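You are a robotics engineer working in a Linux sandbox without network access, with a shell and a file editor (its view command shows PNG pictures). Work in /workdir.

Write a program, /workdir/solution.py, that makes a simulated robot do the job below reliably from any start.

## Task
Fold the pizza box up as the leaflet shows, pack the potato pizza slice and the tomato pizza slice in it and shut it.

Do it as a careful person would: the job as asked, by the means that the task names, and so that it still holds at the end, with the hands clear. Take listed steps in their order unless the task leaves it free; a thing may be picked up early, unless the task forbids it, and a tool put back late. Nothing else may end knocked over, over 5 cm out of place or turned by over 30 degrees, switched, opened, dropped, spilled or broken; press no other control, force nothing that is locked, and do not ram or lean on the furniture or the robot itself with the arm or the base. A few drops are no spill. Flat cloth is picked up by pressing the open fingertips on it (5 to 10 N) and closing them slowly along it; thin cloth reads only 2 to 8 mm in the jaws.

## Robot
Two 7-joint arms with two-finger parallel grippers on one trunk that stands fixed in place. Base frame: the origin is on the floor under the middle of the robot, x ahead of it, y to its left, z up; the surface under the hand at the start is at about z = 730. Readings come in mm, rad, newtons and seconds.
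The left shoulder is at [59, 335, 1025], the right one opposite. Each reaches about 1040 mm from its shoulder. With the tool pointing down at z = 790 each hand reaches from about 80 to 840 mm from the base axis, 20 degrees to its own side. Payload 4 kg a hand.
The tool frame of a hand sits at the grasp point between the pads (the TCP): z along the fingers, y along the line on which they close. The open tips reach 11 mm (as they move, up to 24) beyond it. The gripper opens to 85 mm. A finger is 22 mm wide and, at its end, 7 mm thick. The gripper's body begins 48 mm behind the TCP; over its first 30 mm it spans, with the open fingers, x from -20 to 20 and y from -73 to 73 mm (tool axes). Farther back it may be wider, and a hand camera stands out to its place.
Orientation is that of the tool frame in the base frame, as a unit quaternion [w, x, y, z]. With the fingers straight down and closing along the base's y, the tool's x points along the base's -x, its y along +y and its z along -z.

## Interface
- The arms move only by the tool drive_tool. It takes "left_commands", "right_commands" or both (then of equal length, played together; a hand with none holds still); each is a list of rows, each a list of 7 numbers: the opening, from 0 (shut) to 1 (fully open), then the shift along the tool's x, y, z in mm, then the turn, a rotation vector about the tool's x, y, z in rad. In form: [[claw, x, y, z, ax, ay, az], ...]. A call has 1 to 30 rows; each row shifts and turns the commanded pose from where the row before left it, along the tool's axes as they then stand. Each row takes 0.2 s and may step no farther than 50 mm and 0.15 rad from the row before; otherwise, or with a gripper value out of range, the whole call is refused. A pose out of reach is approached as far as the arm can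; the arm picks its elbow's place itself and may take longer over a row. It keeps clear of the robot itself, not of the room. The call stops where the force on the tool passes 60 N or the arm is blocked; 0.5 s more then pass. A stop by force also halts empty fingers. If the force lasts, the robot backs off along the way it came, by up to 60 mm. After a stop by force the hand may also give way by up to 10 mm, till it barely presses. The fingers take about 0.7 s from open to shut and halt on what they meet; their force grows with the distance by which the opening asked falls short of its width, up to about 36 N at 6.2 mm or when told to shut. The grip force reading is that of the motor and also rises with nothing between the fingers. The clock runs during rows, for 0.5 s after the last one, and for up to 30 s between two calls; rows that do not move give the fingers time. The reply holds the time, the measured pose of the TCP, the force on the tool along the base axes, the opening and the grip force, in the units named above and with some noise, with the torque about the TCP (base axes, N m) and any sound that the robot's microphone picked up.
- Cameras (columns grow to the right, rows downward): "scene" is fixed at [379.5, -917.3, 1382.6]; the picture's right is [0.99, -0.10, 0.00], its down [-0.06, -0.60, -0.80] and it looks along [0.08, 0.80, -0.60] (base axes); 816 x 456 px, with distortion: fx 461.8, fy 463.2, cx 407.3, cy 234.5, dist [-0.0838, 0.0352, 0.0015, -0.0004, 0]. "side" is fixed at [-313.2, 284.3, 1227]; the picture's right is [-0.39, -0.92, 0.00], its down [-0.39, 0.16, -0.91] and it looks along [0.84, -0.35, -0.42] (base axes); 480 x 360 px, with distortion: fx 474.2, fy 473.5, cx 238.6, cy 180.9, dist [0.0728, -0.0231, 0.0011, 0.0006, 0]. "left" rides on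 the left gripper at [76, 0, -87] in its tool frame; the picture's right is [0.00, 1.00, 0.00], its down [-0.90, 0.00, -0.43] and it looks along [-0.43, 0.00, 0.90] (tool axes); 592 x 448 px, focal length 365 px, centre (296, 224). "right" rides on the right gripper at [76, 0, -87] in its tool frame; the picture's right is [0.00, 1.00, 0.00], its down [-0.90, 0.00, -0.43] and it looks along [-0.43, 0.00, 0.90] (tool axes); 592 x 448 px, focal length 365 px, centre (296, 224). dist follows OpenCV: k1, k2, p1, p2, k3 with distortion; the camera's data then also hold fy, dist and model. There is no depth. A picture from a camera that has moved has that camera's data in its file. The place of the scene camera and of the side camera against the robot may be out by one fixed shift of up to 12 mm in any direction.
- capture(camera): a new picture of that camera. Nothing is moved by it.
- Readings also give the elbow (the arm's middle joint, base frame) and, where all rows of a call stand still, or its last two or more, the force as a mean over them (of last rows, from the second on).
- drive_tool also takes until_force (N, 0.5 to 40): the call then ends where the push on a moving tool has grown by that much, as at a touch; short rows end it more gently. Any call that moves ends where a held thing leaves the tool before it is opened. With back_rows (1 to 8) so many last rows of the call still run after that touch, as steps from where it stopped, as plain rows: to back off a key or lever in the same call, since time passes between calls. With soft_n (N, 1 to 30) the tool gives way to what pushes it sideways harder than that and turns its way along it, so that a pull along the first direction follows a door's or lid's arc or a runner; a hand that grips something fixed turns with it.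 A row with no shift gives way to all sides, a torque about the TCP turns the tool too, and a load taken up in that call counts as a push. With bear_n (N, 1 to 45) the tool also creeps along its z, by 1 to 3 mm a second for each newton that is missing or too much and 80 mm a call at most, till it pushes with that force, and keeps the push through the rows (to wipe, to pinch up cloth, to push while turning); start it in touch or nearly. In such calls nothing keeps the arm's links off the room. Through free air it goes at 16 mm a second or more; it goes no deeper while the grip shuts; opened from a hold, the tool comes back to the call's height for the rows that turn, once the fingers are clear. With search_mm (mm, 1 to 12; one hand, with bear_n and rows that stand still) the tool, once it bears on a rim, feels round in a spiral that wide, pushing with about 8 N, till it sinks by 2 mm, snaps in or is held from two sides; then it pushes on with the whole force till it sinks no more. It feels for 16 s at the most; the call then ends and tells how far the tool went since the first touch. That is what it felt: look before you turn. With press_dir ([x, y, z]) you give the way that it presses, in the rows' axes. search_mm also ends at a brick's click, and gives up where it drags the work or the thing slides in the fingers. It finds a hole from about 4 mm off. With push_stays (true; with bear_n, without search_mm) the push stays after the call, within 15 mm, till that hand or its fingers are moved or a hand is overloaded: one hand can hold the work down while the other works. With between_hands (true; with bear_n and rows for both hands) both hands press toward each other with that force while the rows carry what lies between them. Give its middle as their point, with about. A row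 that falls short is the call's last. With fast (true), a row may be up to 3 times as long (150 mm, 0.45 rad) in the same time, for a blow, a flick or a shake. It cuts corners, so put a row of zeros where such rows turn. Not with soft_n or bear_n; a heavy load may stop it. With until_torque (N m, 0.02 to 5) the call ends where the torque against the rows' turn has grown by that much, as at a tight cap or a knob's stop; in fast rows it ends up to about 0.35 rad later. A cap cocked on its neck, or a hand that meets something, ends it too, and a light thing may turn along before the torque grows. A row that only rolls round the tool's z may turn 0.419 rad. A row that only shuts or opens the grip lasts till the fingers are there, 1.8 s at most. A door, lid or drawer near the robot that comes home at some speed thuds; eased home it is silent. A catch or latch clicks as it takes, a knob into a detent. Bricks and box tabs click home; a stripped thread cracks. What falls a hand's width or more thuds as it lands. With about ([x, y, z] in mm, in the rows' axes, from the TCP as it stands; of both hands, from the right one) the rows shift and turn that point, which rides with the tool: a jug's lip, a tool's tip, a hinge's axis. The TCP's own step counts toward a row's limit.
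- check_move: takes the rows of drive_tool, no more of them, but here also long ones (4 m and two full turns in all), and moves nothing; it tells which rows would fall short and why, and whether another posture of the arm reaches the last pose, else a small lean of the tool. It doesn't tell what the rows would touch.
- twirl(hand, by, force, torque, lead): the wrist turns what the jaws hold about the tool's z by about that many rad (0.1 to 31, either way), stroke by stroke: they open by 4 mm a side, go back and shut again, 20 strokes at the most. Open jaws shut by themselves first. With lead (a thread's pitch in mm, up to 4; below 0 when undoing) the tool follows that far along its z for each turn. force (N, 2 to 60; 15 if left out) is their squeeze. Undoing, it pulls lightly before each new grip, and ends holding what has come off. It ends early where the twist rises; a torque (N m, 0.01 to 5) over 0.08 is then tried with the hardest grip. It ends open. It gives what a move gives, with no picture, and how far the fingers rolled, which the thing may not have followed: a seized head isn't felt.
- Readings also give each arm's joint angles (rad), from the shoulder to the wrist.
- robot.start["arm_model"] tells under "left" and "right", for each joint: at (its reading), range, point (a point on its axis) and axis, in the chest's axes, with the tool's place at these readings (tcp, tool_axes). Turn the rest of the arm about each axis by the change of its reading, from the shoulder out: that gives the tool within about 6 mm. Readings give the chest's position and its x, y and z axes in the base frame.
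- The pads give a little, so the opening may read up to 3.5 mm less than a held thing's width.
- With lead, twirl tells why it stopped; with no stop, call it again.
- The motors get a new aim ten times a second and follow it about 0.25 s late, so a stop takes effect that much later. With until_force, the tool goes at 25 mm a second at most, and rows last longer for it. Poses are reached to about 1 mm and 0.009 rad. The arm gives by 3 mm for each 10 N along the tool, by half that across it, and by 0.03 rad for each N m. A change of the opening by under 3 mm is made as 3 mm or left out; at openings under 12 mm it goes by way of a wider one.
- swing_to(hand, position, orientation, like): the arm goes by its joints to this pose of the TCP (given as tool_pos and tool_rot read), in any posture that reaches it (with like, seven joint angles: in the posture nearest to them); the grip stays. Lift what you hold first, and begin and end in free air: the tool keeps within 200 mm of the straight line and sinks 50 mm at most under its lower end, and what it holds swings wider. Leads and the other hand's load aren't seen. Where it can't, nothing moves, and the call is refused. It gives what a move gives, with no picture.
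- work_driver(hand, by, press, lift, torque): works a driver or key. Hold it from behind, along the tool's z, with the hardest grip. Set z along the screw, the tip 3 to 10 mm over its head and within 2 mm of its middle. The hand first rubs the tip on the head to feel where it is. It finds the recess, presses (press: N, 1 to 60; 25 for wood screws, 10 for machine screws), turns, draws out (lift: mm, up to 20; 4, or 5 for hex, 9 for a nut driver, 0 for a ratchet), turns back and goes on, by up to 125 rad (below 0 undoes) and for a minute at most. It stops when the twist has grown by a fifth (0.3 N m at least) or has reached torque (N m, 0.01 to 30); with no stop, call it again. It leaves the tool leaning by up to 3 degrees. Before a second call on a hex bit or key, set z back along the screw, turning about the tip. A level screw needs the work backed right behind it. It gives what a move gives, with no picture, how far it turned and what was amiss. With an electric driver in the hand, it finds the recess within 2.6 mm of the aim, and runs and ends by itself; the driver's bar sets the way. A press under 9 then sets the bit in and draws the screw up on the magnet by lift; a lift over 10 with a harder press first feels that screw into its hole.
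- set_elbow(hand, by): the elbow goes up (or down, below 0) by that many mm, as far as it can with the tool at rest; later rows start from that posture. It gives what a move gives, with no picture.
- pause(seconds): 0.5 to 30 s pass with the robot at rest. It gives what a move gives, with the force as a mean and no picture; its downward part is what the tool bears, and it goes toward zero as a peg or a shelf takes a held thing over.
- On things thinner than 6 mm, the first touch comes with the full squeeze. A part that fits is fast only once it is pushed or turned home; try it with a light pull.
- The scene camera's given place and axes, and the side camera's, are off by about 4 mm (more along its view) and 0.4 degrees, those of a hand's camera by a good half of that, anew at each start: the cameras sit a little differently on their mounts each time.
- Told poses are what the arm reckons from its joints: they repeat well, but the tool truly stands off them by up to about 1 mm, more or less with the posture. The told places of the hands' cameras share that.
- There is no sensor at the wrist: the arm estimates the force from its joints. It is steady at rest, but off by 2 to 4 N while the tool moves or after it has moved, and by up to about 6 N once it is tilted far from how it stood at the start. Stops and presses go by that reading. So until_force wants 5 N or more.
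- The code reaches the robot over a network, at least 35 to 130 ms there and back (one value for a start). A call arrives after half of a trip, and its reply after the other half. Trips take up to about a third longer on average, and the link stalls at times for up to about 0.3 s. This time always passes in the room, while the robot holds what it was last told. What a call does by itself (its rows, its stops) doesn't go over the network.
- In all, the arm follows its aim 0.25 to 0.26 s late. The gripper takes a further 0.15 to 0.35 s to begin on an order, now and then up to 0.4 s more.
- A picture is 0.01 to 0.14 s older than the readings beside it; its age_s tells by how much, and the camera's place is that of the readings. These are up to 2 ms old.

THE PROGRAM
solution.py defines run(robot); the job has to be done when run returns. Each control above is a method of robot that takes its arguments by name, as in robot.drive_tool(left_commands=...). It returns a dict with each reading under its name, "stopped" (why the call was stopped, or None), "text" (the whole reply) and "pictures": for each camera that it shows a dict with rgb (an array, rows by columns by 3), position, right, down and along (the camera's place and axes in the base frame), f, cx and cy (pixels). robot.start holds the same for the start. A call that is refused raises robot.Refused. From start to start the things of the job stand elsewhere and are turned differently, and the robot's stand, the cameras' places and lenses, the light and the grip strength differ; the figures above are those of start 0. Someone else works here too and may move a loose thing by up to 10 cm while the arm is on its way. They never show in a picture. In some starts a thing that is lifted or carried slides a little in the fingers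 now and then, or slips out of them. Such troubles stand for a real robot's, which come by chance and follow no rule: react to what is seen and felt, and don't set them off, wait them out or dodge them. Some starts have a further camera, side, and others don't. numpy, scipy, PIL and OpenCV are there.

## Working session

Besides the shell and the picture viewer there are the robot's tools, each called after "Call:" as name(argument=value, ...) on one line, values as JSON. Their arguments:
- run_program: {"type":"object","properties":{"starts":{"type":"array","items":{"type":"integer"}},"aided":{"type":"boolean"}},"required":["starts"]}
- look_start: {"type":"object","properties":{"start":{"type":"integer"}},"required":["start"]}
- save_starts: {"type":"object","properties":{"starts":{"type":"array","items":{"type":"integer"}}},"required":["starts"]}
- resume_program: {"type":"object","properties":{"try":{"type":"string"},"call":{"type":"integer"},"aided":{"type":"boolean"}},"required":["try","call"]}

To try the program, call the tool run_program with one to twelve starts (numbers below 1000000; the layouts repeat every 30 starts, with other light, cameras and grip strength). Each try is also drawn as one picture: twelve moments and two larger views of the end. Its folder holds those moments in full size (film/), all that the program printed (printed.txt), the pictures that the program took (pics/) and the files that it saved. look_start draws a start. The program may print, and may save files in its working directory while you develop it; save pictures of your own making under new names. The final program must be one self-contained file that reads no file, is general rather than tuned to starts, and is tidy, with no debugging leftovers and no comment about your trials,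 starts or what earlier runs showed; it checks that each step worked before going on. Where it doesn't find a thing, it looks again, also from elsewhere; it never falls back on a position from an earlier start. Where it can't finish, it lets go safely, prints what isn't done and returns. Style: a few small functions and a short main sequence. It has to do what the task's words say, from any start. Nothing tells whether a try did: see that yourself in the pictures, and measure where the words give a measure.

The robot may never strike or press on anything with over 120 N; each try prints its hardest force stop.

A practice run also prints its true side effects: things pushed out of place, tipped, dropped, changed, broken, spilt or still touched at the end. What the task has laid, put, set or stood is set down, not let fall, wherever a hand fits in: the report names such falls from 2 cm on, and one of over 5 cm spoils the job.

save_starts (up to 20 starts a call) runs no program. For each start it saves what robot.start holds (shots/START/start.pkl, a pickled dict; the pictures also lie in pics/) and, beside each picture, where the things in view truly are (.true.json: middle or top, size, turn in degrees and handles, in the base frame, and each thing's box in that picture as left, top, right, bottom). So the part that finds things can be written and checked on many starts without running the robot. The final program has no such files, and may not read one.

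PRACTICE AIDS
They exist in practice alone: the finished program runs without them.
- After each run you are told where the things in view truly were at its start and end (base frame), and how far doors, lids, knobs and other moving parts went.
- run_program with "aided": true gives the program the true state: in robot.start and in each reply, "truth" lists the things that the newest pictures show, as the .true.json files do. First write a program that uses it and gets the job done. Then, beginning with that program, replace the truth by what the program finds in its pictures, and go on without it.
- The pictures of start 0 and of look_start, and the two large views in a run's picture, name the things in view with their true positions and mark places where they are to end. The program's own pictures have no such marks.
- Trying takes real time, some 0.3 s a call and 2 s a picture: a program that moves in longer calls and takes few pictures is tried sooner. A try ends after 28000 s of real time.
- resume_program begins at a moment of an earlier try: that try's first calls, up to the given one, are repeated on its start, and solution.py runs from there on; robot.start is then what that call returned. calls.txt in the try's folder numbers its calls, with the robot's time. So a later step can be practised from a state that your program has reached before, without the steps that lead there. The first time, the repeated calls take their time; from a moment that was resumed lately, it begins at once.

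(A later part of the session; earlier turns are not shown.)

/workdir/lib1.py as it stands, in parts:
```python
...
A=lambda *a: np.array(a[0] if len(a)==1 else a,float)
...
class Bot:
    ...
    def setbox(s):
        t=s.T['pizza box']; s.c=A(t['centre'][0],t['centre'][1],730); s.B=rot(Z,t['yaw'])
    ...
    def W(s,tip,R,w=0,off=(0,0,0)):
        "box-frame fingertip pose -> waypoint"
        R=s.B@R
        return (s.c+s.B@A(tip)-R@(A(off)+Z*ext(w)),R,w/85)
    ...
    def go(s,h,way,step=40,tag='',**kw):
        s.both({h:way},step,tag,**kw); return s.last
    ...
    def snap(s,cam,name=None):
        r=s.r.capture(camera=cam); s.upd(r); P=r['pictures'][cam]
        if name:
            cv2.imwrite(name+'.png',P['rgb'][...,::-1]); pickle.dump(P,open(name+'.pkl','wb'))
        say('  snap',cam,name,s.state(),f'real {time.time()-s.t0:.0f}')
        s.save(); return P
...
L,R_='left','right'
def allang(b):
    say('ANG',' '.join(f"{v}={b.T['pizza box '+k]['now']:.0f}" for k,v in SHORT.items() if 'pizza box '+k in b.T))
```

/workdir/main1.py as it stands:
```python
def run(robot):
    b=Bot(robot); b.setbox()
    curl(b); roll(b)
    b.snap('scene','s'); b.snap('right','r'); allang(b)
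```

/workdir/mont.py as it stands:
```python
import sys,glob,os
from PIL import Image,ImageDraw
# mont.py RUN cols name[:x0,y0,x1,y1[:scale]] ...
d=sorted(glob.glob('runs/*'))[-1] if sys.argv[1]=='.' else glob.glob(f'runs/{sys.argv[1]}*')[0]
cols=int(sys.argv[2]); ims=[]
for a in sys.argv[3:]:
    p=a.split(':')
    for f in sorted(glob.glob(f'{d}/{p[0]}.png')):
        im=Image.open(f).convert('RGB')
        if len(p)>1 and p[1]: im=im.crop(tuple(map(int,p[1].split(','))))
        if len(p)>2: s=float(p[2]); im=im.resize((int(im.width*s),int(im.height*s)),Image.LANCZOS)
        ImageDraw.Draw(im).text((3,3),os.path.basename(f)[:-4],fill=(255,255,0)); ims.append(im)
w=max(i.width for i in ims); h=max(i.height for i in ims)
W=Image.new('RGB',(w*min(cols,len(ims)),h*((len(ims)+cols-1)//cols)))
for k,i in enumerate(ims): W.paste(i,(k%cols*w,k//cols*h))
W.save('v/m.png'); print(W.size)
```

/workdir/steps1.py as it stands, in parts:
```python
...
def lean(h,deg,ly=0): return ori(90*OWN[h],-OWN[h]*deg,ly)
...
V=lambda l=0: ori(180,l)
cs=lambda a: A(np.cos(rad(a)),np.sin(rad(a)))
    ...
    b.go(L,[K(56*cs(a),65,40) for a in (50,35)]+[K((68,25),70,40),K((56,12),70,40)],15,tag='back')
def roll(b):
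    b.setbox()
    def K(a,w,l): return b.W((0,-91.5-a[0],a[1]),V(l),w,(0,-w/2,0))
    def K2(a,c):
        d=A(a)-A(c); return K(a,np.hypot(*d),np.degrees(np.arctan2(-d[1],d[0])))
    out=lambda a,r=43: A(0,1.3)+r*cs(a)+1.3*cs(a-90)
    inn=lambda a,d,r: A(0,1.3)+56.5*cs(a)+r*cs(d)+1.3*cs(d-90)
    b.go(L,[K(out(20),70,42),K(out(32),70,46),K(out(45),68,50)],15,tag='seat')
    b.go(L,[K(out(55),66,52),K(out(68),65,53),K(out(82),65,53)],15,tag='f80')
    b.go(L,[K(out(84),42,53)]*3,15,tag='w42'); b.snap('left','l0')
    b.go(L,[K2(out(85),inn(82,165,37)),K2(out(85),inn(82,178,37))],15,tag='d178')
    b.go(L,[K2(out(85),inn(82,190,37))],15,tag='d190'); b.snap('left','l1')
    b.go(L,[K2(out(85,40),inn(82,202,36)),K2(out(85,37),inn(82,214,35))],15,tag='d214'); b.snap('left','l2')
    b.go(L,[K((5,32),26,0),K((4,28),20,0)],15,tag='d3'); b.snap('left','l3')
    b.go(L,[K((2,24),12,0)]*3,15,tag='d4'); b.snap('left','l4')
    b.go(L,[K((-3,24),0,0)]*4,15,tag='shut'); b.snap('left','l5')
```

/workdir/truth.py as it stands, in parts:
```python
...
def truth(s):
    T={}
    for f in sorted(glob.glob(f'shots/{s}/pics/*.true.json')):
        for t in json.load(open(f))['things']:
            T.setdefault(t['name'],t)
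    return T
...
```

```bash
cd /workdir && grep -E "(LS|RS)=1[3-9][0-9]" runs/*/log.txt runs/*/printed.txt 2>/dev/null | cut -c1-260 | head -30; for r in 008 009 010 011 012; do ls runs/${r}_start8 | tr '\n' ' '; echo; done
```

```text
runs/013_start8/log.txt:[46.8] over135 R tip[-72.7  34.2  18.1] e[-0.2 -0.6  2.7] F[ 2.7 -1.2  8.7] w2.7 g30.4 |  box=[-1.94 -1.1   1.  ] yaw=177 tilt=0 LS=134.7
runs/015_start8/log.txt:[56.5] over R tip[-72.2  35.1  17.3] e[0.2 0.1 1.9] F[1.6 0.3 6.9] w2.7 g31.2 |  box=[-1.1   1.94  1.  ] yaw=177 tilt=0 LS=134.8 LBE=-0.6 LFE=-0.6
runs/015_start8/log.txt:[67.1]  R tip[-72.4  35.2  17.3] e[0.1 0.2 1.9] F[1.3 0.3 7. ] w2.7 g31.4 |  box=[-1.1   1.94  1.  ] yaw=177 tilt=0 LS=134.8 LBE=-0.8 LFE=-0.7
runs/015_start8/log.txt:[77.6]  R tip[-72.4  35.2  17.3] e[0.1 0.2 1.9] F[ 1.2 -0.1  6.6] w2.7 g31.1 |  box=[-1.1   1.94  1.  ] yaw=177 tilt=0 LS=134.9 LBE=-0.8 LFE=-0.8
runs/015_start8/log.txt:[88.6] p1 R tip[-65.3  35.1  27.5] e[-4.9  0.2  3.5] F[-6.4  1.   3.3] w0.0 g28.7 |  box=[-0.05  1.    1.  ] yaw=177 tilt=0 LS=137.1 LBE=-4.2 LFE=-4.2
runs/015_start8/log.txt:[94.1] p2 R tip[-62.5  35.1  24.5] e[-7.   0.2  7.5] F[-7.9  0.2 10.4] w0.0 g28.9 |  box=[-0.05  1.    1.  ] yaw=177 tilt=0 LS=142.2 LBE=-14.3 LFE=-14.3
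runs/015_start8/log.txt:[100.2] p3 R tip[-60.4  35.   21.6] e[-7.8  0.1 12.6] F[-7.   2.1 19.6] w0.0 g29.1 |  box=[-0.05  1.    1.  ] yaw=177 tilt=0 LS=147.0 LBE=-27.0 LFE=-27.1
runs/015_start8/log.txt:[106.9] p4 R tip[-56.9  35.   16.3] e[-4.5 -0.  16.3] F[-0.4  3.1 25.1] w0.0 g29.2 |  box=[-0.05  1.    1.  ] yaw=177 tilt=0 LS=156.9 LBE=-61.0 LFE=-61.1
runs/016_start8/log.txt:[46.7] over R t(-71,29,19) e(-0,-1,3) F(2,-0,6) w2.7 |  box=-3,3,1 y175 LS=137 LBE=-3 LFE=-3
runs/017_start8/log.txt:[26.5] over R t(70,30,18) e(-0,0,2) F(1,-1,6) w2.7 |  box=1,2,1 y177 RS=136 RBE=-3 RFE=-3
runs/017_start8/log.txt:[50.2] over R t(-71,30,20) e(-0,0,4) F(-1,1,7) w2.7 |  box=-2,3,1 y177 LS=136 LBE=-3 LFE=-3
calls.txt film film.png log.txt p1.pkl p1.png pics printed.txt solution.py state.pkl 
a0.pkl a0.png a1.pkl a1.png calls.txt film film.png log.txt p-1.pkl p-1.png p1.pkl p1.png pics printed.txt solution.py state.pkl 
a-1.pkl a-1.png a1.pkl a1.png calls.txt film film.png log.txt pics printed.txt solution.py state.pkl 
calls.txt film film.png log.txt pics printed.txt solution.py state.pkl 
calls.txt film film.png h0.pkl h0.png h1.pkl h1.png h2.pkl h2.png h3.pkl h3.png h4.pkl h4.png log.txt pics printed.txt solution.py state.pkl 
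```

```bash
cd /workdir && ./lg 017 210 | tail -n +14 | head -40
```

```text
[39.5] a50 R t(-82,29,36) e(-2,-1,2) F(-5,-1,-0) w70.6 |-2,2,1 y176 LS=55
[41.0] a88 R t(-80,29,44) e(-0,-0,2) F(-2,-1,-2) w16.8 |-2,2,1 y176 LS=91
[43.3] pinch R t(-88,30,27) e(-2,0,4) F(-3,-1,4) w3.1 |-2,2,1 y176 LS=90
[44.7]  L t(1,-100,90) e(1,-0,-0) F(-1,-2,-2) w0.0 |-0,3,1 y177
[50.2] over R t(-71,30,20) e(-0,0,4) F(-1,1,7) w2.7 |-2,3,1 y177 LS=136 LBE=-3 LFE=-3
[53.7] open R t(-86,30,88) e(0,-0,2) F(1,-1,1) w44.9 |-0,1,1 y177 LS=76 LBE=-1 LFE=-1
[55.0]  L t(-0,-30,10) e(-0,0,-0) F(-1,-2,-0) w0.0 |0,0,1 y177
[56.4]  L t(-0,-30,8) e(-0,2,16) F(6,-7,25) w0.0 |0,0,1 y177
[58.0] ear R t(-124,126,24) e(0,0,2) F(0,0,2) w0.0 |0,0,1 y177
[60.7] e90 R t(-79,100,24) e(0,0,2) F(2,1,3) w60.1 |0,0,1 y177 LBE=90 LS=83
[62.1] e130 R t(-79,60,24) e(0,0,2) F(1,1,2) w60.1 |0,0,1 y177 LBE=134 LS=78
[64.2] squeeze R t(-79,61,24) e(0,0,2) F(-1,0,1) w18.7 |-0,1,1 y177 LBE=158 LS=89
[66.5] off R t(-80,99,78) e(-0,0,2) F(1,1,2) w60.5 |-1,2,1 y177 LBE=85 LS=68
[68.8] ear R t(125,127,24) e(1,1,2) F(1,0,2) w0.0 |-1,2,1 y177
[71.6] e90 R t(80,101,25) e(0,1,3) F(-0,1,1) w60.1 |-1,2,1 y177 RBE=91 RS=83
[72.9] e130 R t(79,60,24) e(-0,0,2) F(1,1,2) w60.1 |-1,2,1 y177 RBE=136 RS=77
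[75.1] squeeze R t(80,60,24) e(1,0,2) F(2,1,1) w16.4 |-1,2,1 y177 RBE=163 RS=87
[77.2] off R t(80,98,77) e(0,-0,2) F(1,-1,1) w60.1 |-1,2,1 y177 RBE=88 RS=71
[78.8]  L t(1,-131,100) e(1,-1,0) F(-2,-1,-0) w0.0 R t(-0,101,102) e(-0,1,2) F(1,0,2) w0.0 |-1,1,1 y177
[80.2]  R t(1,30,12) e(0,0,2) F(2,-0,2) w0.0 |0,0,1 y177
[81.5]  R t(1,31,8) e(1,-1,16) F(8,-0,30) w0.0 |0,0,1 y177
[83.4] ear L t(125,-127,22) e(1,-0,-0) F(-0,-1,-1) w0.0 |0,0,1 y177
[86.3] e90 L t(80,-101,23) e(1,-0,1) F(-1,-2,1) w60.1 |-1,-0,1 y177 RFE=90 RS=84
[87.7] e130 L t(80,-61,22) e(1,-0,-0) F(-1,-1,-0) w60.1 |-1,-0,1 y177 RFE=136 RS=78
[89.8] squeeze L t(80,-60,22) e(1,-0,0) F(0,-0,-0) w16.0 |-1,-0,1 y177 RFE=162 RS=88
[92.7] off L t(80,-99,75) e(0,-0,-1) F(-0,-1,-1) w60.5 |-1,-0,1 y177 RFE=87 RS=71
[94.9] ear L t(-125,-126,22) e(-0,-0,-0) F(-1,-0,1) w0.0 |-1,-0,1 y177
[97.6] e90 L t(-79,-101,21) e(0,-0,-1) F(0,-2,1) w59.7 |-1,-0,1 y177 LFE=90 LS=84
[99.0] e130 L t(-79,-61,21) e(1,-1,-1) F(-0,-2,0) w59.7 |-1,-0,1 y177 LFE=133 LS=78
[101.1] squeeze L t(-80,-61,22) e(-0,-0,0) F(-0,-1,0) w19.9 |-1,-0,1 y177 LFE=156 LS=89
[103.3] off L t(-80,-99,75) e(-0,-0,-0) F(1,0,-1) w60.1 |-1,-0,1 y177 LFE=84 LS=71
[104.9]  R t(0,131,102) e(0,1,2) F(2,1,2) w0.0 L t(-0,-100,100) e(-0,-0,0) F(0,-2,-2) w0.0 |-1,1,1 y177
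ANG LS=71 RS=71 LFE=84 RFE=87 LBE=85 RBE=87 FW=0 WT=-0 IW=-0 BW=0 LID=-0 LW=0 RW=0
[109.2]  R t(1,35,12) e(1,0,2) F(1,0,1) w0.0 L t(-0,-210,5) e(-0,-0,1) F(0,-1,-1) w0.0 |0,0,1 y177
[111.3] load R t(-0,36,8) e(-0,-1,16) F(8,2,30) w0.0 L t(1,-202,1) e(1,-6,1) F(0,-9,0) w0.0 |0,0,1 y177
[112.9] a12 L t(1,-199,20) e(1,-5,0) F(1,-7,0) w0.0 |0,0,1 y177 IW=5 WT=5 FW=6
[114.5] a32 L t(1,-185,52) e(1,-4,1) F(1,-8,0) w0.0 |0,0,1 y177 IW=13 WT=14 FW=16
[117.2] reseat L t(0,-201,3) e(0,-0,1) F(-1,-0,1) w0.0 |0,0,1 y177 IW=-0 WT=-1 FW=1
[118.8] a36 L t(1,-181,50) e(1,-1,0) F(-1,-2,-1) w0.0 |0,0,1 y177
[120.0] a60 L t(0,-148,74) e(0,-0,0) F(0,-1,-1) w0.0 |0,0,1 y177
```

```bash
cd /workdir && cat truth.py; python3 - <<'E'
import pickle,numpy as np,json,glob
np.set_printoptions(suppress=True,precision=2,linewidth=200)
s=pickle.load(open('shots/8/start.pkl','rb'))
print(s.keys())
m=s['arm_model']
print(json.dumps(m['right'])[:1500])
E
```

```text
import json,glob,pickle,numpy as np
def truth(s):
    T={}
    for f in sorted(glob.glob(f'shots/{s}/pics/*.true.json')):
        for t in json.load(open(f))['things']:
            T.setdefault(t['name'],t)
    return T
if __name__=='__main__':
    names=set()
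    for s in range(30):
        T=truth(s); names|=set(T)
        d=pickle.load(open(f'shots/{s}/start.pkl','rb'))
        def f(n):
            t=T.get(n)
            return f"{t['centre'][0]:.0f},{t['centre'][1]:.0f},{t['centre'][2]:.0f} y{t['yaw']:.0f} {t['size']}" if t else None
        print(s,'box',f('pizza box'),'| pot',f('potato pizza slice'),'| tom',f('tomato pizza slice'),'| leaf',f('pizza box leaflet'), '| board', f('small serving board'), d['left_tool_pos'],d['right_tool_pos'],d['chest position'])
    print(names)
    # box frame
    for s in (0,1,5):
        T=truth(s); b=T['pizza box']; c=np.array(b['centre']); a=np.radians(b['yaw'])
        R=np.array([[np.cos(a),np.sin(a),0],[-np.sin(a),np.cos(a),0],[0,0,1]])
        print(s)
        for n,t in T.items():
            if 'pivot' in t: print(' ',n,'c',(R@(np.array(t['centre'])-c)).round(0),'piv',(R@(np.array(t['pivot'])-c)).round(0),'ax',(R@t['axis']).round(1),t['shut_open'],[(R@(np.array(h)-c)).round(0) for h in t.get('handles',[])])
dict_keys(['stopped', 'text', 'clock', 'left_tool_pos', 'left_tool_rot', 'left_contact_force', 'left_moment', 'left_grip_width', 'left_gripper_force', 'left_joint angles', 'left_elbow', 'right_tool_pos', 'right_tool_rot', 'right_contact_force', 'right_moment', 'right_grip_width', 'right_gripper_force', 'right_joint angles', 'right_elbow', 'chest position', 'chest axes', 'pictures', 'arm_model'])
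{"at": [-0.11589, 0.58678, -0.78959, 1.40202, 0.41556, 1.32244, 2.44852], "range": [[-3.05433, 3.05433], [-2.19911, 2.19911], [-3.05433, 3.05433], [0.03491, 2.53073], [-3.05433, 3.05433], [-2.04204, 2.04204], [-3.05433, 3.05433]], "point": [[60.0, -330.0, -128.4], [59.4, -335.3, 0.0], [174.4, -355.1, 175.2], [286.8, -363.7, 352.9], [439.4, -230.1, 304.4], [518.5, -164.5, 278.5], [518.3, -164.0, 111.1]], "axis": [[0.0, 0.0, 1.0], [0.1156, 0.9933, 0.0], [-0.55, 0.064, -0.8327], [-0.5059, 0.7678, 0.3931], [-0.7475, -0.6176, 0.2445], [-0.6366, 0.7712, 0.0018], [0.0001, -0.0022, 1.0]], "slides": [false, false, false, false, false, false, false], "tcp": [518.3, -163.7, -31.0], "tool_axes": [[-1.0, 0.0029, 0.0001], [0.0029, 1.0, 0.0022], [-0.0001, 0.0022, -1.0]]}
```

```bash
cd /workdir && cat > ik.py <<'E'
import pickle,numpy as np
from scipy.spatial.transform import Rotation as Rot
from scipy.optimize import least_squares
from truth import truth
rv=lambda v: Rot.from_rotvec(v).as_matrix()
rot=lambda ax,d: rv(np.array(ax,float)*np.radians(d))
X,Y,Z=np.eye(3)
class Arm:
    def __init__(s,st,h):
        m=st['arm_model'][h]; s.q0=np.array(m['at']); s.rg=np.array(m['range']); s.C=np.array(st['chest axes']).T; s.o=np.array(st['chest position'])
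        s.P=np.array(m['point']); s.Ax=np.array(m['axis']); s.tcp=np.array(m['tcp']); s.R0=np.array(m['tool_axes']).T
    def fk(s,q,pts=False):
        R=np.eye(3); t=np.zeros(3); J=[]
        for p,a,d in zip(s.P,s.Ax,q-s.q0):
            J.append(s.C@(R@p+t)+s.o); r=rv(a*d); t=t+R@(p-r@p); R=R@r
        o=s.C@(R@s.tcp+t)+s.o,s.C@R@s.R0
        return (*o,np.array(J)) if pts else o
    def ik(s,p,R,q=None):
        q=s.q0 if q is None else q
        def f(x):
            a,B=s.fk(x); return np.r_[a-p,200*Rot.from_matrix(R.T@B).as_rotvec(),0.3*(x-q)]
        r=least_squares(f,np.clip(q,s.rg[:,0]+.06,s.rg[:,1]-.06),bounds=(s.rg[:,0]+.05,s.rg[:,1]-.05),max_nfev=60)
        return r.x,np.linalg.norm(r.fun[:6])
def ori(az,lx=0,ly=0):
    x=np.array([np.cos(np.radians(az)),np.sin(np.radians(az)),0]); z=-Z
    return rot(Y,ly)@rot(X,lx)@np.column_stack([x,np.cross(z,x),z])
def layout(n):
    st=pickle.load(open(f'shots/{n}/start.pkl','rb')); T=truth(n); b=T['pizza box']
    return st,T,np.array([*b['centre'][:2],730.]),rot(Z,b['yaw'])
if __name__=='__main__':
    np.set_printoptions(suppress=True,precision=1,linewidth=200)
    for n in range(30):
        st,T,c,B=layout(n); a=Arm(st,'right'); q=a.q0
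        for az in (0,-45,-90): q,e=a.ik(c+B@[0,100,200],B@ori(az),q)
        o=[]
        for l in (20,40,55,62,70):
            q,e=a.ik(c+B@[0,70,55],B@ori(-90,-l),q); o.append(round(e))
        f=lambda k: (B.T@(np.array(T[k]['centre'])-c))[:2].round().astype(int).tolist()+[round((T[k]['yaw']-T['pizza box']['yaw']+180)%360-180)] if k in T else None
        print(n,c[:2].astype(int),int(T['pizza box']['yaw']%360),o[2:],q[[3,5,6]],'pot',f('potato pizza slice'),'tom',f('tomato pizza slice'),'leaf',f('pizza box leaflet'))
E
python3 ik.py
```

```text
0 [ 398 -179] 211 [0, 0, 0] [1.4 1.4 2.1] pot [-182, -307, 104] tom [-200, -219, 99] leaf [-262, 250, 76]
1 [ 366 -233] 175 [0, 0, 0] [2.  0.8 1.8] pot [-39, -443, 108] tom [-64, -357, 103] leaf [-367, 1, 103]
2 [ 411 -180] 204 [0, 0, 0] [1.5 1.3 2.1] pot [-142, -308, -143] tom [-216, -359, -148] leaf [-318, 138, 81]
3 [ 418 -243] 193 [0, 0, 0] [1.5 1.2 2.2] pot [-141, -329, -95] tom [-151, -418, -100] leaf None
4 [ 474 -157] 195 [0, 0, 0] [1.4 1.2 2. ] pot [23, -377, 100] tom [10, -288, 95] leaf [-248, 138, 86]
5 [ 438 -254] 144 [0, 0, 0] [ 2.3  1.  -2.8] pot [105, -349, 160] tom [22, -316, 155] leaf None
6 [ 377 -134] 169 [0, 0, 0] [2.3 0.3 1.7] pot [76, -283, -122] tom [26, -357, -127] leaf [-318, -45, 108]
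7 [ 433 -268] 197 [9, 15, 23] [ 1.5  2.  -3. ] pot [-248, -267, -112] tom [-284, -349, -117] leaf [-326, 131, 85]
8 [ 477 -117] 177 [0, 0, 0] [1.8 0.6 1.9] pot [54, -347, 166] tom [-32, -321, 161] leaf None
9 [ 538 -248] 144 [0, 0, 0] [2.1 0.2 1.2] pot [223, -393, 92] tom [223, -302, 87] leaf None
10 [ 380 -301] 164 [0, 0, 0] [ 2.   2.  -2.7] pot [-16, -333, -23] tom [66, -371, -28] leaf [-318, -59, 92]
11 [505   9] 139 [0, 0, 0] [ 2.5 -1.3  1.2] pot [61, -299, 24] tom [144, -265, 19] leaf None
12 [ 425 -170] 174 [0, 0, 0] [2.  0.6 1.8] pot [7, -261, -75] tom [29, -348, -80] leaf [-277, 46, 104]
13 [ 381 -224] 169 [0, 0, 0] [2.1 0.7 1.7] pot [95, -423, 0] tom [186, -425, -5] leaf [-328, -119, 95]
14 [ 449 -344] 168 [7, 7, 9] [ 1.7  2.  -3. ] pot [78, -359, -117] tom [35, -437, -122] leaf None
15 [ 393 -208] 176 [0, 0, 0] [ 2.   2.  -2.8] pot [42, -403, 57] tom [93, -329, 52] leaf [-311, 25, 109]
16 [ 359 -224] 203 [0, 0, 0] [1.6 1.3 2. ] pot [-372, -266, -35] tom [-301, -320, -40] leaf [-326, 174, 59]
17 [422 -81] 165 [0, 0, 0] [2.3 0.  1.6] pot [51, -390, 37] tom [124, -338, 32] leaf [-279, -45, 109]
18 [ 440 -203] 153 [0, 0, 0] [2.3 0.3 1.4] pot [129, -372, 89] tom [134, -282, 84] leaf [-274, -127, 96]
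19 [ 390 -150] 172 [0, 0, 0] [2.1 0.5 1.7] pot [-46, -285, -60] tom [-3, -365, -65] leaf [-288, 127, 104]
20 [463 -88] 193 [0, 0, 0] [1.6 0.9 2.2] pot [-277, -331, 21] tom [-192, -301, 16] leaf None
21 [520 -71] 154 [0, 0, 0] [ 2.2 -0.2  1.2] pot [39, -352, 44] tom [106, -292, 39] leaf None
22 [ 500 -177] 171 [0, 0, 0] [1.8 0.7 1.7] pot [-101, -331, 21] tom [-16, -301, 16] leaf None
23 [ 390 -239] 168 [0, 0, 0] [ 2.1  2.  -2.7] pot [-20, -366, 57] tom [32, -293, 52] leaf [-309, -104, 95]
24 [ 539 -120] 182 [0, 0, 0] [1.5 0.9 1.8] pot [98, -366, 175] tom [9, -354, 170] leaf None
25 [ 415 -196] 170 [0, 0, 0] [2.  0.6 1.8] pot [95, -348, -68] tom [125, -433, -73] leaf [-279, -62, 99]
26 [ 391 -158] 180 [0, 0, 0] [2.  0.7 1.9] pot [89, -330, 157] tom [7, -292, 152] leaf [-298, -27, 79]
27 [ 451 -241] 160 [0, 0, 0] [ 2.1  2.  -2.9] pot [189, -323, 171] tom [101, -306, 166] leaf None
28 [377 -30] 201 [0, 0, 0] [1.8 0.8 2. ] pot [-207, -274, -5] tom [-118, -285, -10] leaf [-286, 237, 57]
29 [ 442 -124] 149 [9, 5, 0] [ 2.5 -0.5  3. ] pot [58, -263, -100] tom [38, -351, -105] leaf [-318, -58, 126]
```

```bash
cd /workdir && for r in 019 020 021; do echo == $r; sed -n '/^def front/,/^def run/p' runs/${r}_start8/solution.py | head -12 | cut -c1-220; ./lg $r 190 | head -7; done
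```

```text
== 019
def front(b):
    a,p=hold(b,R_,35)
    V=lambda l=0: ori(180,l)
    F=lambda v,z,w=0,l=0: b.W((0,-91.5-v,z),V(l),w,(0,np.sign(V()[1,1])*(w/2+6.5),0))   # back of the inner fingertip
    b.both({R_:a,L:[b.W((0,-150,120),ori(225)),F(112,80),F(112,4)]})
    b.both({R_:p,L:[F(110,-0.5)]*4+[F(98,0)]},4.5,tag='load')
    arc=lambda a,r,dz=0,**k: F(r*np.cos(rad(a)),r*np.sin(rad(a))+dz,**k)
    curl=lambda a: F(50+48.5*np.cos(rad(a)),1+48.5*np.sin(rad(a)))
    b.go(L,[curl(a) for a in (2,5,10,15,20,26,32)],10,tag='a32')
    b.go(L,[curl(a) for a in (38,44,50,56)],10,tag='a56')
    b.go(L,[F(95,38),F(112,25),F(112,2),F(106,2),F(102,6),F(97,17),F(88,33),F(75,50),F(57,60),F(40,63),F(15,66),F(0,68)],15,tag='pre')
    b.go(L,[F(30,68),F(75,68)],25,tag='back')
resumed from /workdir/runs/017_start8/state.pkl
[109.2]  R t(0,36,11) e(0,1,1) F(1,0,2) w0.0 L t(-0,-211,4) e(0,-0,0) F(-1,-1,-1) w0.0 |0,0,1 y177 RBE=87 LBE=85 RS=71 LS=71 LFE=84 RFE=87
[111.3] load R t(-1,36,8) e(-1,-1,16) F(6,1,30) w0.0 L t(1,-202,1) e(1,-6,1) F(0,-8,1) w0.0 |0,0,1 y177
[113.3] a32 L t(1,-197,27) e(1,-7,-0) F(1,-9,1) w0.0 |0,0,1 y177 IW=9 WT=9 FW=6
[114.7] a56 L t(0,-181,42) e(0,-6,1) F(2,-9,4) w0.0 |-1,-0,1 y177 IW=20 WT=33 FW=-0
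[119.4] pre L t(1,-99,69) e(1,-0,1) F(-0,-4,3) w0.0 |-1,-0,1 y177 IW=16 WT=69 FW=54
[121.5] back L t(-0,-173,68) e(-0,-0,-0) F(0,-0,0) w0.0 |-1,-0,1 y177 IW=7 WT=33 FW=23
== 020
def front(b):
    a,p=hold(b,R_,35)
    V=lambda l=0: ori(180,l)
    F=lambda v,z,w=0,l=0: b.W((0,-91.5-v,z),V(l),w,(0,np.sign(V()[1,1])*(w/2+6.5),0))   # back of the inner fingertip
    b.both({R_:a,L:[b.W((0,-150,120),ori(225)),F(112,80),F(112,4)]})
    b.both({R_:p,L:[F(110,-0.5)]*4+[F(98,0)]},4.5,tag='load')
    arc=lambda a,r,dz=0,**k: F(r*np.cos(rad(a)),r*np.sin(rad(a))+dz,**k)
    curl=lambda a: F(50+48.5*np.cos(rad(a)),1+48.5*np.sin(rad(a)))
    b.go(L,[curl(a) for a in (2,5,10,15,20,26,32)],10,tag='a32')
    b.go(L,[curl(a) for a in (38,44,50,56)],10,tag='a56')
    b.go(L,[F(95,38),F(112,25),F(112,2),F(106,2),F(102,6),F(97,17),F(88,33),F(75,50),F(57,60),F(45,58)],15,tag='pre')
    b.go(L,[F(42,45),F(36,34)],15,tag='pre2')
resumed from /workdir/runs/017_start8/state.pkl
[109.2]  R t(0,36,11) e(0,1,1) F(1,0,2) w0.0 L t(-0,-211,4) e(0,-0,0) F(-1,-1,-1) w0.0 |0,0,1 y177 RBE=87 LBE=85 RS=71 LS=71 LFE=84 RFE=87
[111.3] load R t(-1,36,8) e(-1,-1,16) F(6,1,30) w0.0 L t(1,-202,1) e(1,-6,1) F(0,-8,0) w0.0 |0,0,1 y177
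[113.3] a32 L t(1,-197,27) e(1,-7,0) F(0,-9,1) w0.0 |0,0,1 y177 IW=9 WT=9 FW=6
[114.6] a56 L t(0,-181,43) e(0,-5,2) F(3,-9,4) w0.0 |-1,-0,1 y177 IW=20 WT=34 FW=-0
[118.4] pre L t(1,-145,58) e(1,-2,0) F(-0,-3,1) w0.0 |-1,-0,1 y177 IW=18 WT=64 FW=19
[119.3] pre2 L t(0,-135,36) e(0,-1,2) F(-1,-4,3) w0.0 |-1,-0,1 y177 IW=15 WT=100 FW=4
== 021
def front(b):
    a,p=hold(b,R_,35)
    V=lambda l=0: ori(180,l)
    F=lambda v,z,w=0,l=0: b.W((0,-91.5-v,z),V(l),w,(0,np.sign(V()[1,1])*(w/2+6.5),0))   # back of the inner fingertip
    b.both({R_:a,L:[b.W((0,-150,120),ori(225)),F(112,80),F(112,4)]})
    b.both({R_:p,L:[F(110,-0.5)]*4+[F(98,0)]},4.5,tag='load')
    arc=lambda a,r,dz=0,**k: F(r*np.cos(rad(a)),r*np.sin(rad(a))+dz,**k)
    curl=lambda a: F(50+48.5*np.cos(rad(a)),1+48.5*np.sin(rad(a)))
    b.go(L,[curl(a) for a in (2,5,10,15,20,26,32)],10,tag='a32')
    b.go(L,[curl(a) for a in (38,44,50,56)],10,tag='a56')
    b.go(L,[F(95,38),F(112,25),F(112,2),F(106,2),F(102,4),F(97,15),F(88,28),F(74,38),F(56,42),F(38,38),F(22,28),F(22,28)],15,tag='curl')
    b.go(L,[F(45,42),F(80,50),F(80,75)],25,tag='back')
resumed from /workdir/runs/017_start8/state.pkl
[109.2]  R t(0,36,11) e(0,1,1) F(1,0,2) w0.0 L t(-0,-211,4) e(0,-0,0) F(-1,-1,-1) w0.0 |0,0,1 y177 RBE=87 LBE=85 RS=71 LS=71 LFE=84 RFE=87
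[111.3] load R t(-1,36,8) e(-1,-1,16) F(6,1,30) w0.0 L t(1,-202,1) e(1,-6,1) F(0,-8,0) w0.0 |0,0,1 y177
[113.3] a32 L t(1,-197,27) e(1,-7,0) F(0,-9,1) w0.0 |0,0,1 y177 IW=9 WT=9 FW=6
[114.6] a56 L t(0,-180,43) e(0,-5,2) F(1,-8,4) w0.0 |-1,-0,1 y177 IW=19 WT=35 FW=-0
[119.2] curl L t(0,-121,29) e(1,-1,1) F(-1,-5,1) w0.0 |-1,-0,1 y177 IW=15 WT=122 FW=4
[121.6] back L t(0,-178,75) e(0,-0,-0) F(-0,-1,0) w0.0 |-1,-0,1 y177 IW=6 WT=62 FW=1
```

```bash
cd /workdir && sed -n '/^def front/,/^def run/p' runs/018_start8/solution.py | head -9 | cut -c1-220; ./lg 018 190 | head -8
```

```text
def front(b):
    a,p=hold(b,R_,35)
    V=lambda l=0: ori(180,l)
    F=lambda v,z,w=0,l=0: b.W((0,-91.5-v,z),V(l),w,(0,np.sign(V()[1,1])*(w/2+6.5),0))   # back of the inner fingertip
    b.both({R_:a,L:[b.W((0,-150,120),ori(225)),F(112,80),F(112,4)]})
    b.both({R_:p,L:[F(110,-0.5)]*4+[F(98,0)]},4.5,tag='load')
    arc=lambda a,r,dz=0,**k: F(r*np.cos(rad(a)),r*np.sin(rad(a))+dz,**k)
    curl=lambda a: F(50+48.5*np.cos(rad(a)),1+48.5*np.sin(rad(a)))
    b.go(L,[curl(a) for a in (2,5,10,15,20,26,32)],10,tag='a32')
resumed from /workdir/runs/017_start8/state.pkl
[109.2]  R t(-0,36,12) e(0,1,2) F(1,-0,2) w0.0 L t(-0,-210,4) e(-0,0,0) F(-1,-2,-1) w0.0 |0,0,1 y177 RBE=87 LBE=85 RS=71 LS=71 LFE=84 RFE=87
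[111.3] load R t(-0,36,8) e(-0,-1,16) F(8,-0,30) w0.0 L t(1,-202,1) e(1,-6,1) F(0,-8,1) w0.0 |0,0,1 y177
[113.3] a32 L t(0,-197,26) e(0,-7,-0) F(0,-9,1) w0.0 |0,0,1 y177 IW=9 WT=9 FW=6
[114.6] a56 L t(0,-180,43) e(0,-5,2) F(2,-9,4) w0.0 |0,0,1 y177 IW=20 WT=34 FW=-0
[116.6] reseat L t(0,-207,2) e(0,-5,0) F(0,-8,2) w0.0 |-1,1,1 y177 IW=5 WT=12
[118.0] v87 L t(0,-189,34) e(0,-4,1) F(0,-6,1) w0.0 |-1,1,1 y177 IW=17 WT=32 FW=5
[119.3] v57 L t(0,-157,62) e(1,-2,0) F(-0,-5,0) w0.0 |-1,1,1 y177 IW=19 WT=44 FW=24
```

```bash
cd /workdir && for f in runs/0[12]*/log.txt; do if grep -qE "(LS|RS)=(89|9[0-3]).*(LS|RS)=(89|9[0-3])" $f; then echo $f; grep -nE "(LS|RS)=(89|9[0-3]).*(LS|RS)=(89|9[0-3])" $f | head -3| cut -c1-200; fi; done; grep -n "hold2\|def ears2\|85)" runs/01[89]*/solution.py runs/02[0-2]*/solution.py | grep -v "/85" | cut -c1-260
```

```text
runs/019_start8/log.txt
11:[126.1] press R t(-1,92,39) e(-1,0,6) F(-0,0,9) w62.8 |  box=-0,2,1 y177 FW=19 LS=90 RS=91
runs/020_start8/log.txt
12:[127.9] press R t(-1,93,35) e(-1,1,7) F(1,1,13) w64.0 |  box=-1,2,1 y177 FW=2 LS=92 RS=92
runs/021_start8/log.txt
15:[134.3] ears R t(-1,93,31) e(-1,1,7) F(1,1,12) w68.2 |  box=-0,2,1 y177 FW=17 LS=91 RS=92
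runs/018_start8/solution.py:127:    b.go(R_,[P(t,0) for t in np.linspace(130,90,6)]+[P(90,45)]*3+[P(90,45,85)],tag='open')
runs/019_start8/solution.py:127:    b.go(R_,[P(t,0) for t in np.linspace(130,90,6)]+[P(90,45)]*3+[P(90,45,85)],tag='open')
runs/020_start8/solution.py:127:    b.go(R_,[P(t,0) for t in np.linspace(130,90,6)]+[P(90,45)]*3+[P(90,45,85)],tag='open')
runs/021_start8/solution.py:127:    b.go(R_,[P(t,0) for t in np.linspace(130,90,6)]+[P(90,45)]*3+[P(90,45,85)],tag='open')
runs/022_start8/solution.py:127:    b.go(R_,[P(t,0) for t in np.linspace(130,90,6)]+[P(90,45)]*3+[P(90,45,85)],tag='open')
```

```bash
cd /workdir && sed -n '/^def front/,/^def run/p' runs/021_start8/solution.py | tail -n +13 | cut -c1-200|head -14; ./lg 021 190 | sed -n 9,18p; ls runs/021_start8 runs/020_start8 | tr '\n' ' '
```

```text
    def K(a,w,l): return b.W((0,-91.5-a[0],a[1]),V(l),w,(0,-w/2,0))
    def K2(a,c):
        d=A(a)-A(c); return K(a,np.hypot(*d),np.degrees(np.arctan2(-d[1],d[0])))
    pol=lambda a,r: (r*np.cos(rad(a)),1.3+r*np.sin(rad(a)))
    b.go(L,[K((95,60),70,40),K((75,25),70,40),K((63,7),70,40)],25,tag='under')
    b.go(L,[K(pol(7,49),70,40)],5,tag='load')
    b.go(L,[K(pol(a,49),70,40) for a in (12,18,25,32,40)],15,tag='f40'); b.snap('left','l0')
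    b.go(L,[K(pol(a,49),70,40) for a in (50,60,70,78)],15,tag='f78')
    b.go(L,[K(pol(a,50),70,40) for a in (60,45,30,20)],15,tag='back')
    G=lambda w,z: b.W((0,92,z),lean(R_,0),w)
    b.go(R_,[b.W((0,40,70),lean(R_,20)),G(85,80),G(85,80),G(85,66)])
    b.go(R_,[G(85,58),G(82,54),G(76,50),G(70,46),G(66,42),G(66,36),G(66,30),G(66,24)],tag='ears')
    b.go(L,[K(pol(a,42),70,40) for a in (25,35,48,60,72)],15,tag='f72')
    b.go(L,[K((6,41),70,43),K((0,40),70,45)],15,tag='f90'); b.snap('left','l1')
[124.9] load L t(0,-117,29) e(0,-3,-1) F(-2,-9,-0) w71.4 |-1,-0,1 y177 WT=63
[126.5] f40 L t(0,-107,54) e(0,-4,-1) F(-1,-8,-1) w71.4 |-1,1,1 y177 WT=71 FW=29
[127.9] f78 L t(-0,-77,74) e(-0,-2,2) F(-0,-9,3) w71.4 |-1,1,1 y177 WT=69 FW=72 RFE=92 LFE=92
[129.6] back L t(-0,-112,41) e(-0,0,0) F(-1,-3,-0) w70.6 |-1,1,1 y177 WT=62 FW=24 RFE=87 LFE=84
[131.6]  R t(0,93,68) e(0,1,2) F(1,0,2) w85.0 |-0,2,1 y177
[134.3] ears R t(-1,93,31) e(-1,1,7) F(1,1,12) w68.2 |-0,2,1 y177 FW=17 LS=91 RS=92
[136.3] f72 L t(-0,-80,64) e(-0,-2,0) F(-0,-6,-1) w71.0 |-1,18,1 y177 FW=49 RBE=104 LBE=102 RFE=88 LFE=88 LS=92
[137.3] f90 L t(-0,-67,65) e(-0,0,-0) F(-2,-5,-1) w70.6 |-1,37,1 y177 FW=42 RBE=123 LBE=120
[138.7] over L t(-0,-74,50) e(-0,-1,-1) F(-2,-4,-1) w44.5 |1,42,2 y177 FW=33 LBE=85 RBE=88 LFE=84 RFE=87 LS=77 RS=77 stopped in row 4 (right hand): the held thing left the tool
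[140.4] flat L t(-0,-73,45) e(-0,-1,0) F(-1,-2,0) w41.3 |2,44,2 y177
runs/020_start8: calls.txt film film.png l.pkl l.png l0.pkl l0.png l1.pkl l1.png l2.pkl l2.png l3.pkl l3.png l4.pkl l4.png l5.pkl l5.png log.txt pics printed.txt r.pkl r.png s.pkl s.png solution.py state.pkl  runs/021_start8: calls.txt film film.png l.pkl l.png l0.pkl l0.png l1.pkl l1.png l2.pkl l2.png l3.pkl l3.png l4.pkl l4.png l5.pkl l5.png log.txt pics printed.txt r.pkl r.png s.pkl s.png solution.py state.pkl 
```

```bash
cd /workdir && cat runs/027_start8/calls.txt | tail -n 33 | cut -c1-80 | awk 'NR>=12 && NR<=22'; python3 - <<'E'
s=open('steps1.py').read()
a=s.index("def roll(b)")
s=s[:a]+'''def roll(b):
    def K(a,w,l): return b.W((0,-91.5-a[0],a[1]),V(l),w,(0,-w/2,0))
    def K2(a,c):
        d=A(a)-A(c); return K(a,np.hypot(*d),np.degrees(np.arctan2(-d[1],d[0])))
    out=lambda a,r=43: A(0,1.3)+r*cs(a)+1.3*cs(a-90)
    inn=lambda a,d,r: A(0,1.3)+56.5*cs(a)+r*cs(d)+1.3*cs(d-90)
    if not b.resumed or b.last['clock']<130:
        b.setbox()
        b.go(L,[K(out(20),70,42),K(out(32),70,46),K(out(45),68,50)],15,tag='seat')
        b.go(L,[K(out(55),66,52),K(out(68),65,53),K(out(82),65,53)],15,tag='f80')
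        b.go(L,[K(out(84),42,53)]*3,15,tag='w42')
    b.go(L,[K2(out(84),inn(80,160,37))],15,tag='d160')
    G=lambda w,z,y=96: b.W((0,y,z),lean(R_,0),w)
    b.go(R_,[b.W((0,36,10),lean(R_,30))],3,tag='free')
    b.go(R_,[b.W((0,45,70),lean(R_,20)),G(85,80),G(85,80),G(85,66)]); b.snap('right','r0')
    b.go(R_,[G(85,58),G(82,54),G(76,50),G(70,46),G(66,42),G(66,36),G(66,30)],tag='ears')
    b.go(L,[K2(out(84),inn(80,170,37)),K2(out(84),inn(80,180,37))],15,tag='d180')
    b.go(L,[K2(out(84),inn(80,192,37))],15,tag='d190'); b.snap('left','l1')
    b.go(L,[K2(out(85,40),inn(82,202,36)),K2(out(85,37),inn(82,214,35))],15,tag='d214'); b.snap('left','l2')
    b.go(L,[K((5,32),26,0),K((4,28),20,0)],15,tag='d3'); b.snap('left','l3')
    b.go(L,[K((2,24),12,0)]*3,15,tag='d4'); b.snap('left','l4')
    b.go(L,[K((-3,24),0,0)]*4,15,tag='shut'); b.snap('left','l5')
'''
open('steps1.py','w').write(s)
open('main1.py','w').write('''def run(robot):
    b=Bot(robot)
    roll(b)
    b.snap('scene','s'); b.snap('right','r'); allang(b)
''')
E
cat lib1.py steps1.py main1.py > solution.py
```

```text
55 128.2 s drive_tool
56 129.3 s drive_tool
57 130.9 s drive_tool
58 132.1 s drive_tool
59 134.0 s drive_tool
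60 135.8 s drive_tool
61 137.5 s drive_tool
62 138.7 s drive_tool
63 138.7 s capture
64 140.8 s drive_tool
65 141.8 s drive_tool
```

Call:
resume_program(try="027_start8", call=62, aided=true)

```text
start 8: the program ran to its end; ended at 156 s after 18 calls; force stops 0; side effects: pizza box front is still touched; pizza box inner is still touched; pizza box right back ear is still touched; pizza box left back ear is still touched; picture: runs/028_start8/film.png
truly, at the start (base frame, mm): pizza box middle [477.0, -117.0, 731.0], turned 177.0 degrees; potato pizza slice middle [441.0, 232.0, 754.0], turned -17.0 degrees; pizza box inside top [477.0, -119.0, 733.0], turned 177.0 degrees; tomato pizza slice middle [526.0, 202.0, 754.0], turned -22.0 degrees; small serving board middle [483.0, 217.0, 736.0], turned -19.0 degrees; pizza box inner wall middle [486.0, 56.0, 731.0], turned to 0.0 degrees (shut 90.0, open 0.0); pizza box left side middle [588.0, -123.0, 731.0], turned to 0.0 degrees (shut 90.0, open 0.0); pizza box back wall middle [471.0, -234.0, 731.0], turned to -0.0 degrees (shut 90.0, open 0.0); pizza box left back ear middle [582.0, -239.0, 731.0], turned to 0.0 degrees (shut 90.0, open 0.0); pizza box wall top middle [484.0, 28.0, 731.0], turned to -0.0 degrees (shut 90.0, open 0.0); pizza box front wall middle [483.0, 0.0, 731.0], turned to -0.0 degrees (shut 90.0, open 0.0); pizza box right side middle [365.0, -111.0, 731.0], turned to 0.0 degrees (shut 90.0, open 0.0); pizza box left front ear middle [594.0, -5.0, 731.0], turned to -0.0 degrees (shut 90.0, open 0.0); pizza box right back ear middle [360.0, -228.0, 731.0], turned to 0.0 degrees (shut 90.0, open 0.0); pizza box lid middle [465.0, -345.0, 731.0], turned to 0.0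 degrees (shut 90.0, open 0.0); pizza box right front ear middle [371.0, 6.0, 731.0], turned to -0.0 degrees (shut 90.0, open 0.0)
truly, at the end (base frame, mm): pizza box middle [479.0, -127.0, 731.0], turned 177.0 degrees; potato pizza slice middle [441.0, 232.0, 754.0], turned -17.0 degrees; pizza box inside top [479.0, -128.0, 733.0], turned 177.0 degrees; tomato pizza slice middle [526.0, 202.0, 754.0], turned -22.0 degrees; pizza box wall top middle [484.0, -38.0, 785.0], turned to 29.6 degrees (shut 90.0, open 0.0); pizza box inner wall middle [483.0, -46.0, 764.0], turned to 134.1 degrees (shut 90.0, open 0.0); pizza box front wall middle [484.0, -35.0, 757.0], turned to 90.7 degrees (shut 90.0, open 0.0); pizza box back wall middle [473.0, -243.0, 732.0], turned to 0.1 degrees (shut 90.0, open 0.0); pizza box right back ear middle [417.0, -213.0, 755.0], turned to 87.7 degrees (shut 90.0, open 0.0); pizza box right front ear middle [427.0, -36.0, 755.0], turned to 90.2 degrees (shut 90.0, open 0.0); pizza box left back ear middle [532.0, -220.0, 755.0], turned to 84.8 degrees (shut 90.0, open 0.0); pizza box left side middle [565.0, -131.0, 757.0], turned to 92.0 degrees (shut 90.0, open 0.0); pizza box right side middle [393.0, -122.0, 757.0], turned to 92.0 degrees (shut 90.0, open 0.0); pizza box lid middle [467.0, -355.0, 732.0], turned to -0.1 degrees (shut 90.0, open 0.0); pizza box right lid wing middle [366.0, -353.0, 732.0], turned to 0.2 degrees (shut 90.0, open 0.0); pizza box left lid wing middle [568.0, -363.0, 732.0], turned to 0.0 degrees (shut 90.0, open 0.0)
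truly, parts that move: pizza box inner wall turns from 90 (shut) to 0 (open) degrees: 0 at the start, 0 to 147.9 on the way, 134.1 at the end; pizza box left side turns from 90 (shut) to 0 (open) degrees: 0 at the start, 0 to 92 on the way, 92 at the end; pizza box back wall turns from 90 (shut) to 0 (open) degrees: -0 at the start, -0 to 0.2 on the way, 0.1 at the end; pizza box left back ear turns from 90 (shut) to 0 (open) degrees: 0 at the start, 0 to 85.5 on the way, 84.8 at the end; pizza box wall top turns from 90 (shut) to 0 (open) degrees: -0 at the start, -0.6 to 29.6 on the way, 29.6 at the end; pizza box front wall turns from 90 (shut) to 0 (open) degrees: -0 at the start, -0.3 to 90.7 on the way, 90.7 at the end; pizza box right side turns from 90 (shut) to 0 (open) degrees: 0 at the start, 0 to 92 on the way, 92 at the end; pizza box left front ear turns from 90 (shut) to 0 (open) degrees: -0 at the start, -0 to 90.2 on the way, 90.2 at the end
```

```bash
cd /workdir && ./lg
```

```text
resumed from /workdir/runs/027_start8/state.pkl
[139.6] d160 L t(0,-83,58) e(0,-1,1) F(-0,-6,-1) w40.2 |0,0,1 y177 WT=1 IW=74 FW=83 RFE=90 LFE=90 RBE=87 LBE=85 RS=71 LS=72
[141.6] free R t(1,37,12) e(1,1,2) F(1,-0,2) w0.0 |-1,2,1 y177 IW=76 FW=81 RFE=88 LFE=87
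[143.6]  R t(-0,96,68) e(-0,0,2) F(-0,1,2) w84.6 |-1,2,1 y177 IW=77
[145.6] ears R t(-1,97,36) e(-1,1,6) F(1,-0,10) w68.2 |-1,3,2 y177 IW=80 FW=78 RFE=89 LFE=89 RS=92 LS=92
[147.5] d180 L t(-1,-82,51) e(-0,-1,-0) F(-1,-3,1) w36.7 |-0,3,1 y177 WT=3 IW=98
[148.6] d190 L t(-0,-82,47) e(-0,-1,0) F(0,-3,1) w31.2 |-0,3,1 y177 WT=4 IW=110 FW=80 RBE=88
[150.0] d214 L t(-1,-82,42) e(-1,1,3) F(1,-1,7) w26.1 |-0,3,1 y177 IW=125 FW=84
[152.0] d3 L t(-1,-81,31) e(-1,4,3) F(-0,4,6) w20.3 |-0,3,1 y177 WT=9 IW=140 FW=90
[153.9] d4 L t(-1,-82,30) e(-1,5,6) F(1,4,10) w16.4 |-0,3,1 y177 WT=20 IW=138 LFE=90 RFE=90
[155.4] shut L t(-1,-83,30) e(-1,5,6) F(1,4,11) w14.4 |-0,3,1 y177 WT=28 IW=135
ANG LS=92 RS=92 LFE=90 RFE=90 LBE=85 RBE=88 FW=91 WT=29 IW=134 BW=0 LID=-0 LW=0 RW=0
14:59
```

```bash
cd /workdir && python3 mont.py . 3 r0 l2 l5 r s:200,60,700,440:1.18; tail -8 runs/028_start8/calls.txt
```

```text
(1776, 896)
73 152.0 s drive_tool
74 152.1 s capture
75 153.9 s drive_tool
76 154.0 s capture
77 155.4 s drive_tool
78 155.4 s capture
79 155.5 s capture
80 155.6 s capture
```

View /workdir/v/m.png

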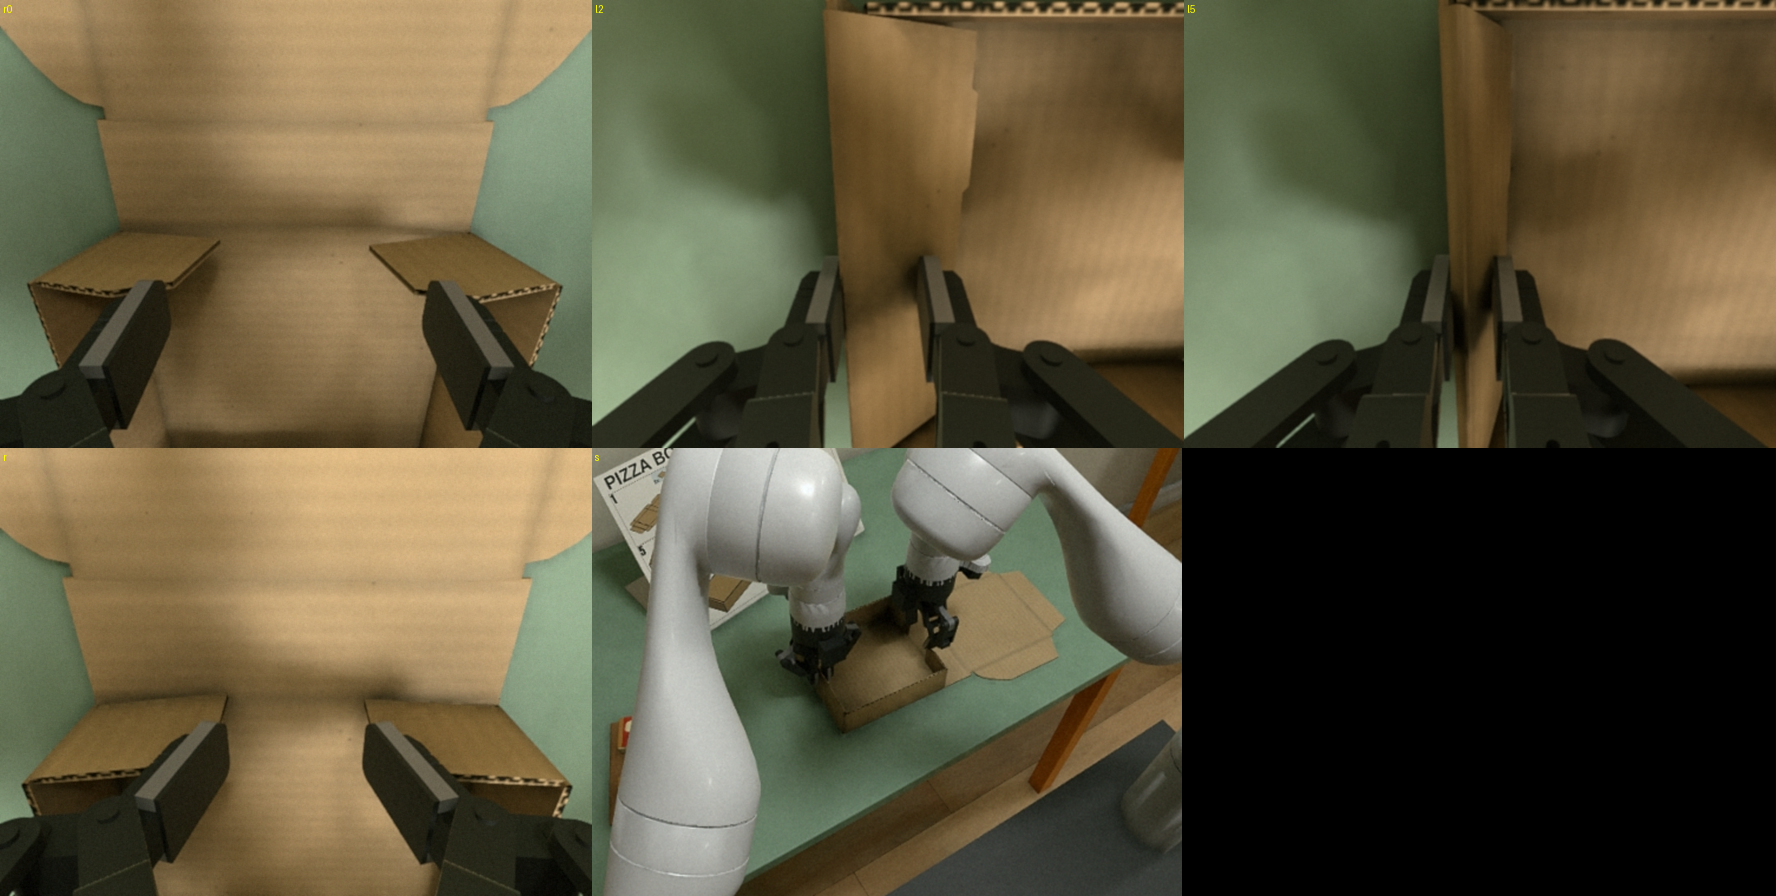

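```bash
cd /workdir && cat > main1.py <<'E'
def run(robot):
    b=Bot(robot); b.setbox()
    M=lambda v,z,w,l=0,x=0: b.W((x,-91.5-v,z),V(l),w)
    b.go(L,[M(-6,30,20)]*3+[M(-8,22,20),M(-8,12,20)],5,tag='deep')
    b.go(L,[M(-4,12,0)]*5,tag='shut')
    b.go(L,[M(-4,12,20)]*3+[M(-4,8,20)],tag='loose')
    b.go(L,[M(-4,8,0)]*5,tag='shut')
    b.go(R_,[b.W((0,96,80),lean(R_,0),66)],15,tag='Roff')
    b.go(L,[M(-4,8,0,l) for l in (-4,-8,-12)],tag='tilt')
    b.go(L,[M(-4,8,0,0)],tag='untilt')
    b.go(L,[M(-4,8,20)]*3,tag='loose')
    b.go(L,[M(-4,8,0)]*5,tag='shut')
    b.go(L,[M(-4,8,50)]*5,tag='open')
    b.snap('left','l'); b.snap('scene','s'); allang(b)
E
cat lib1.py steps1.py main1.py > solution.py
```

```text
(no output)
```

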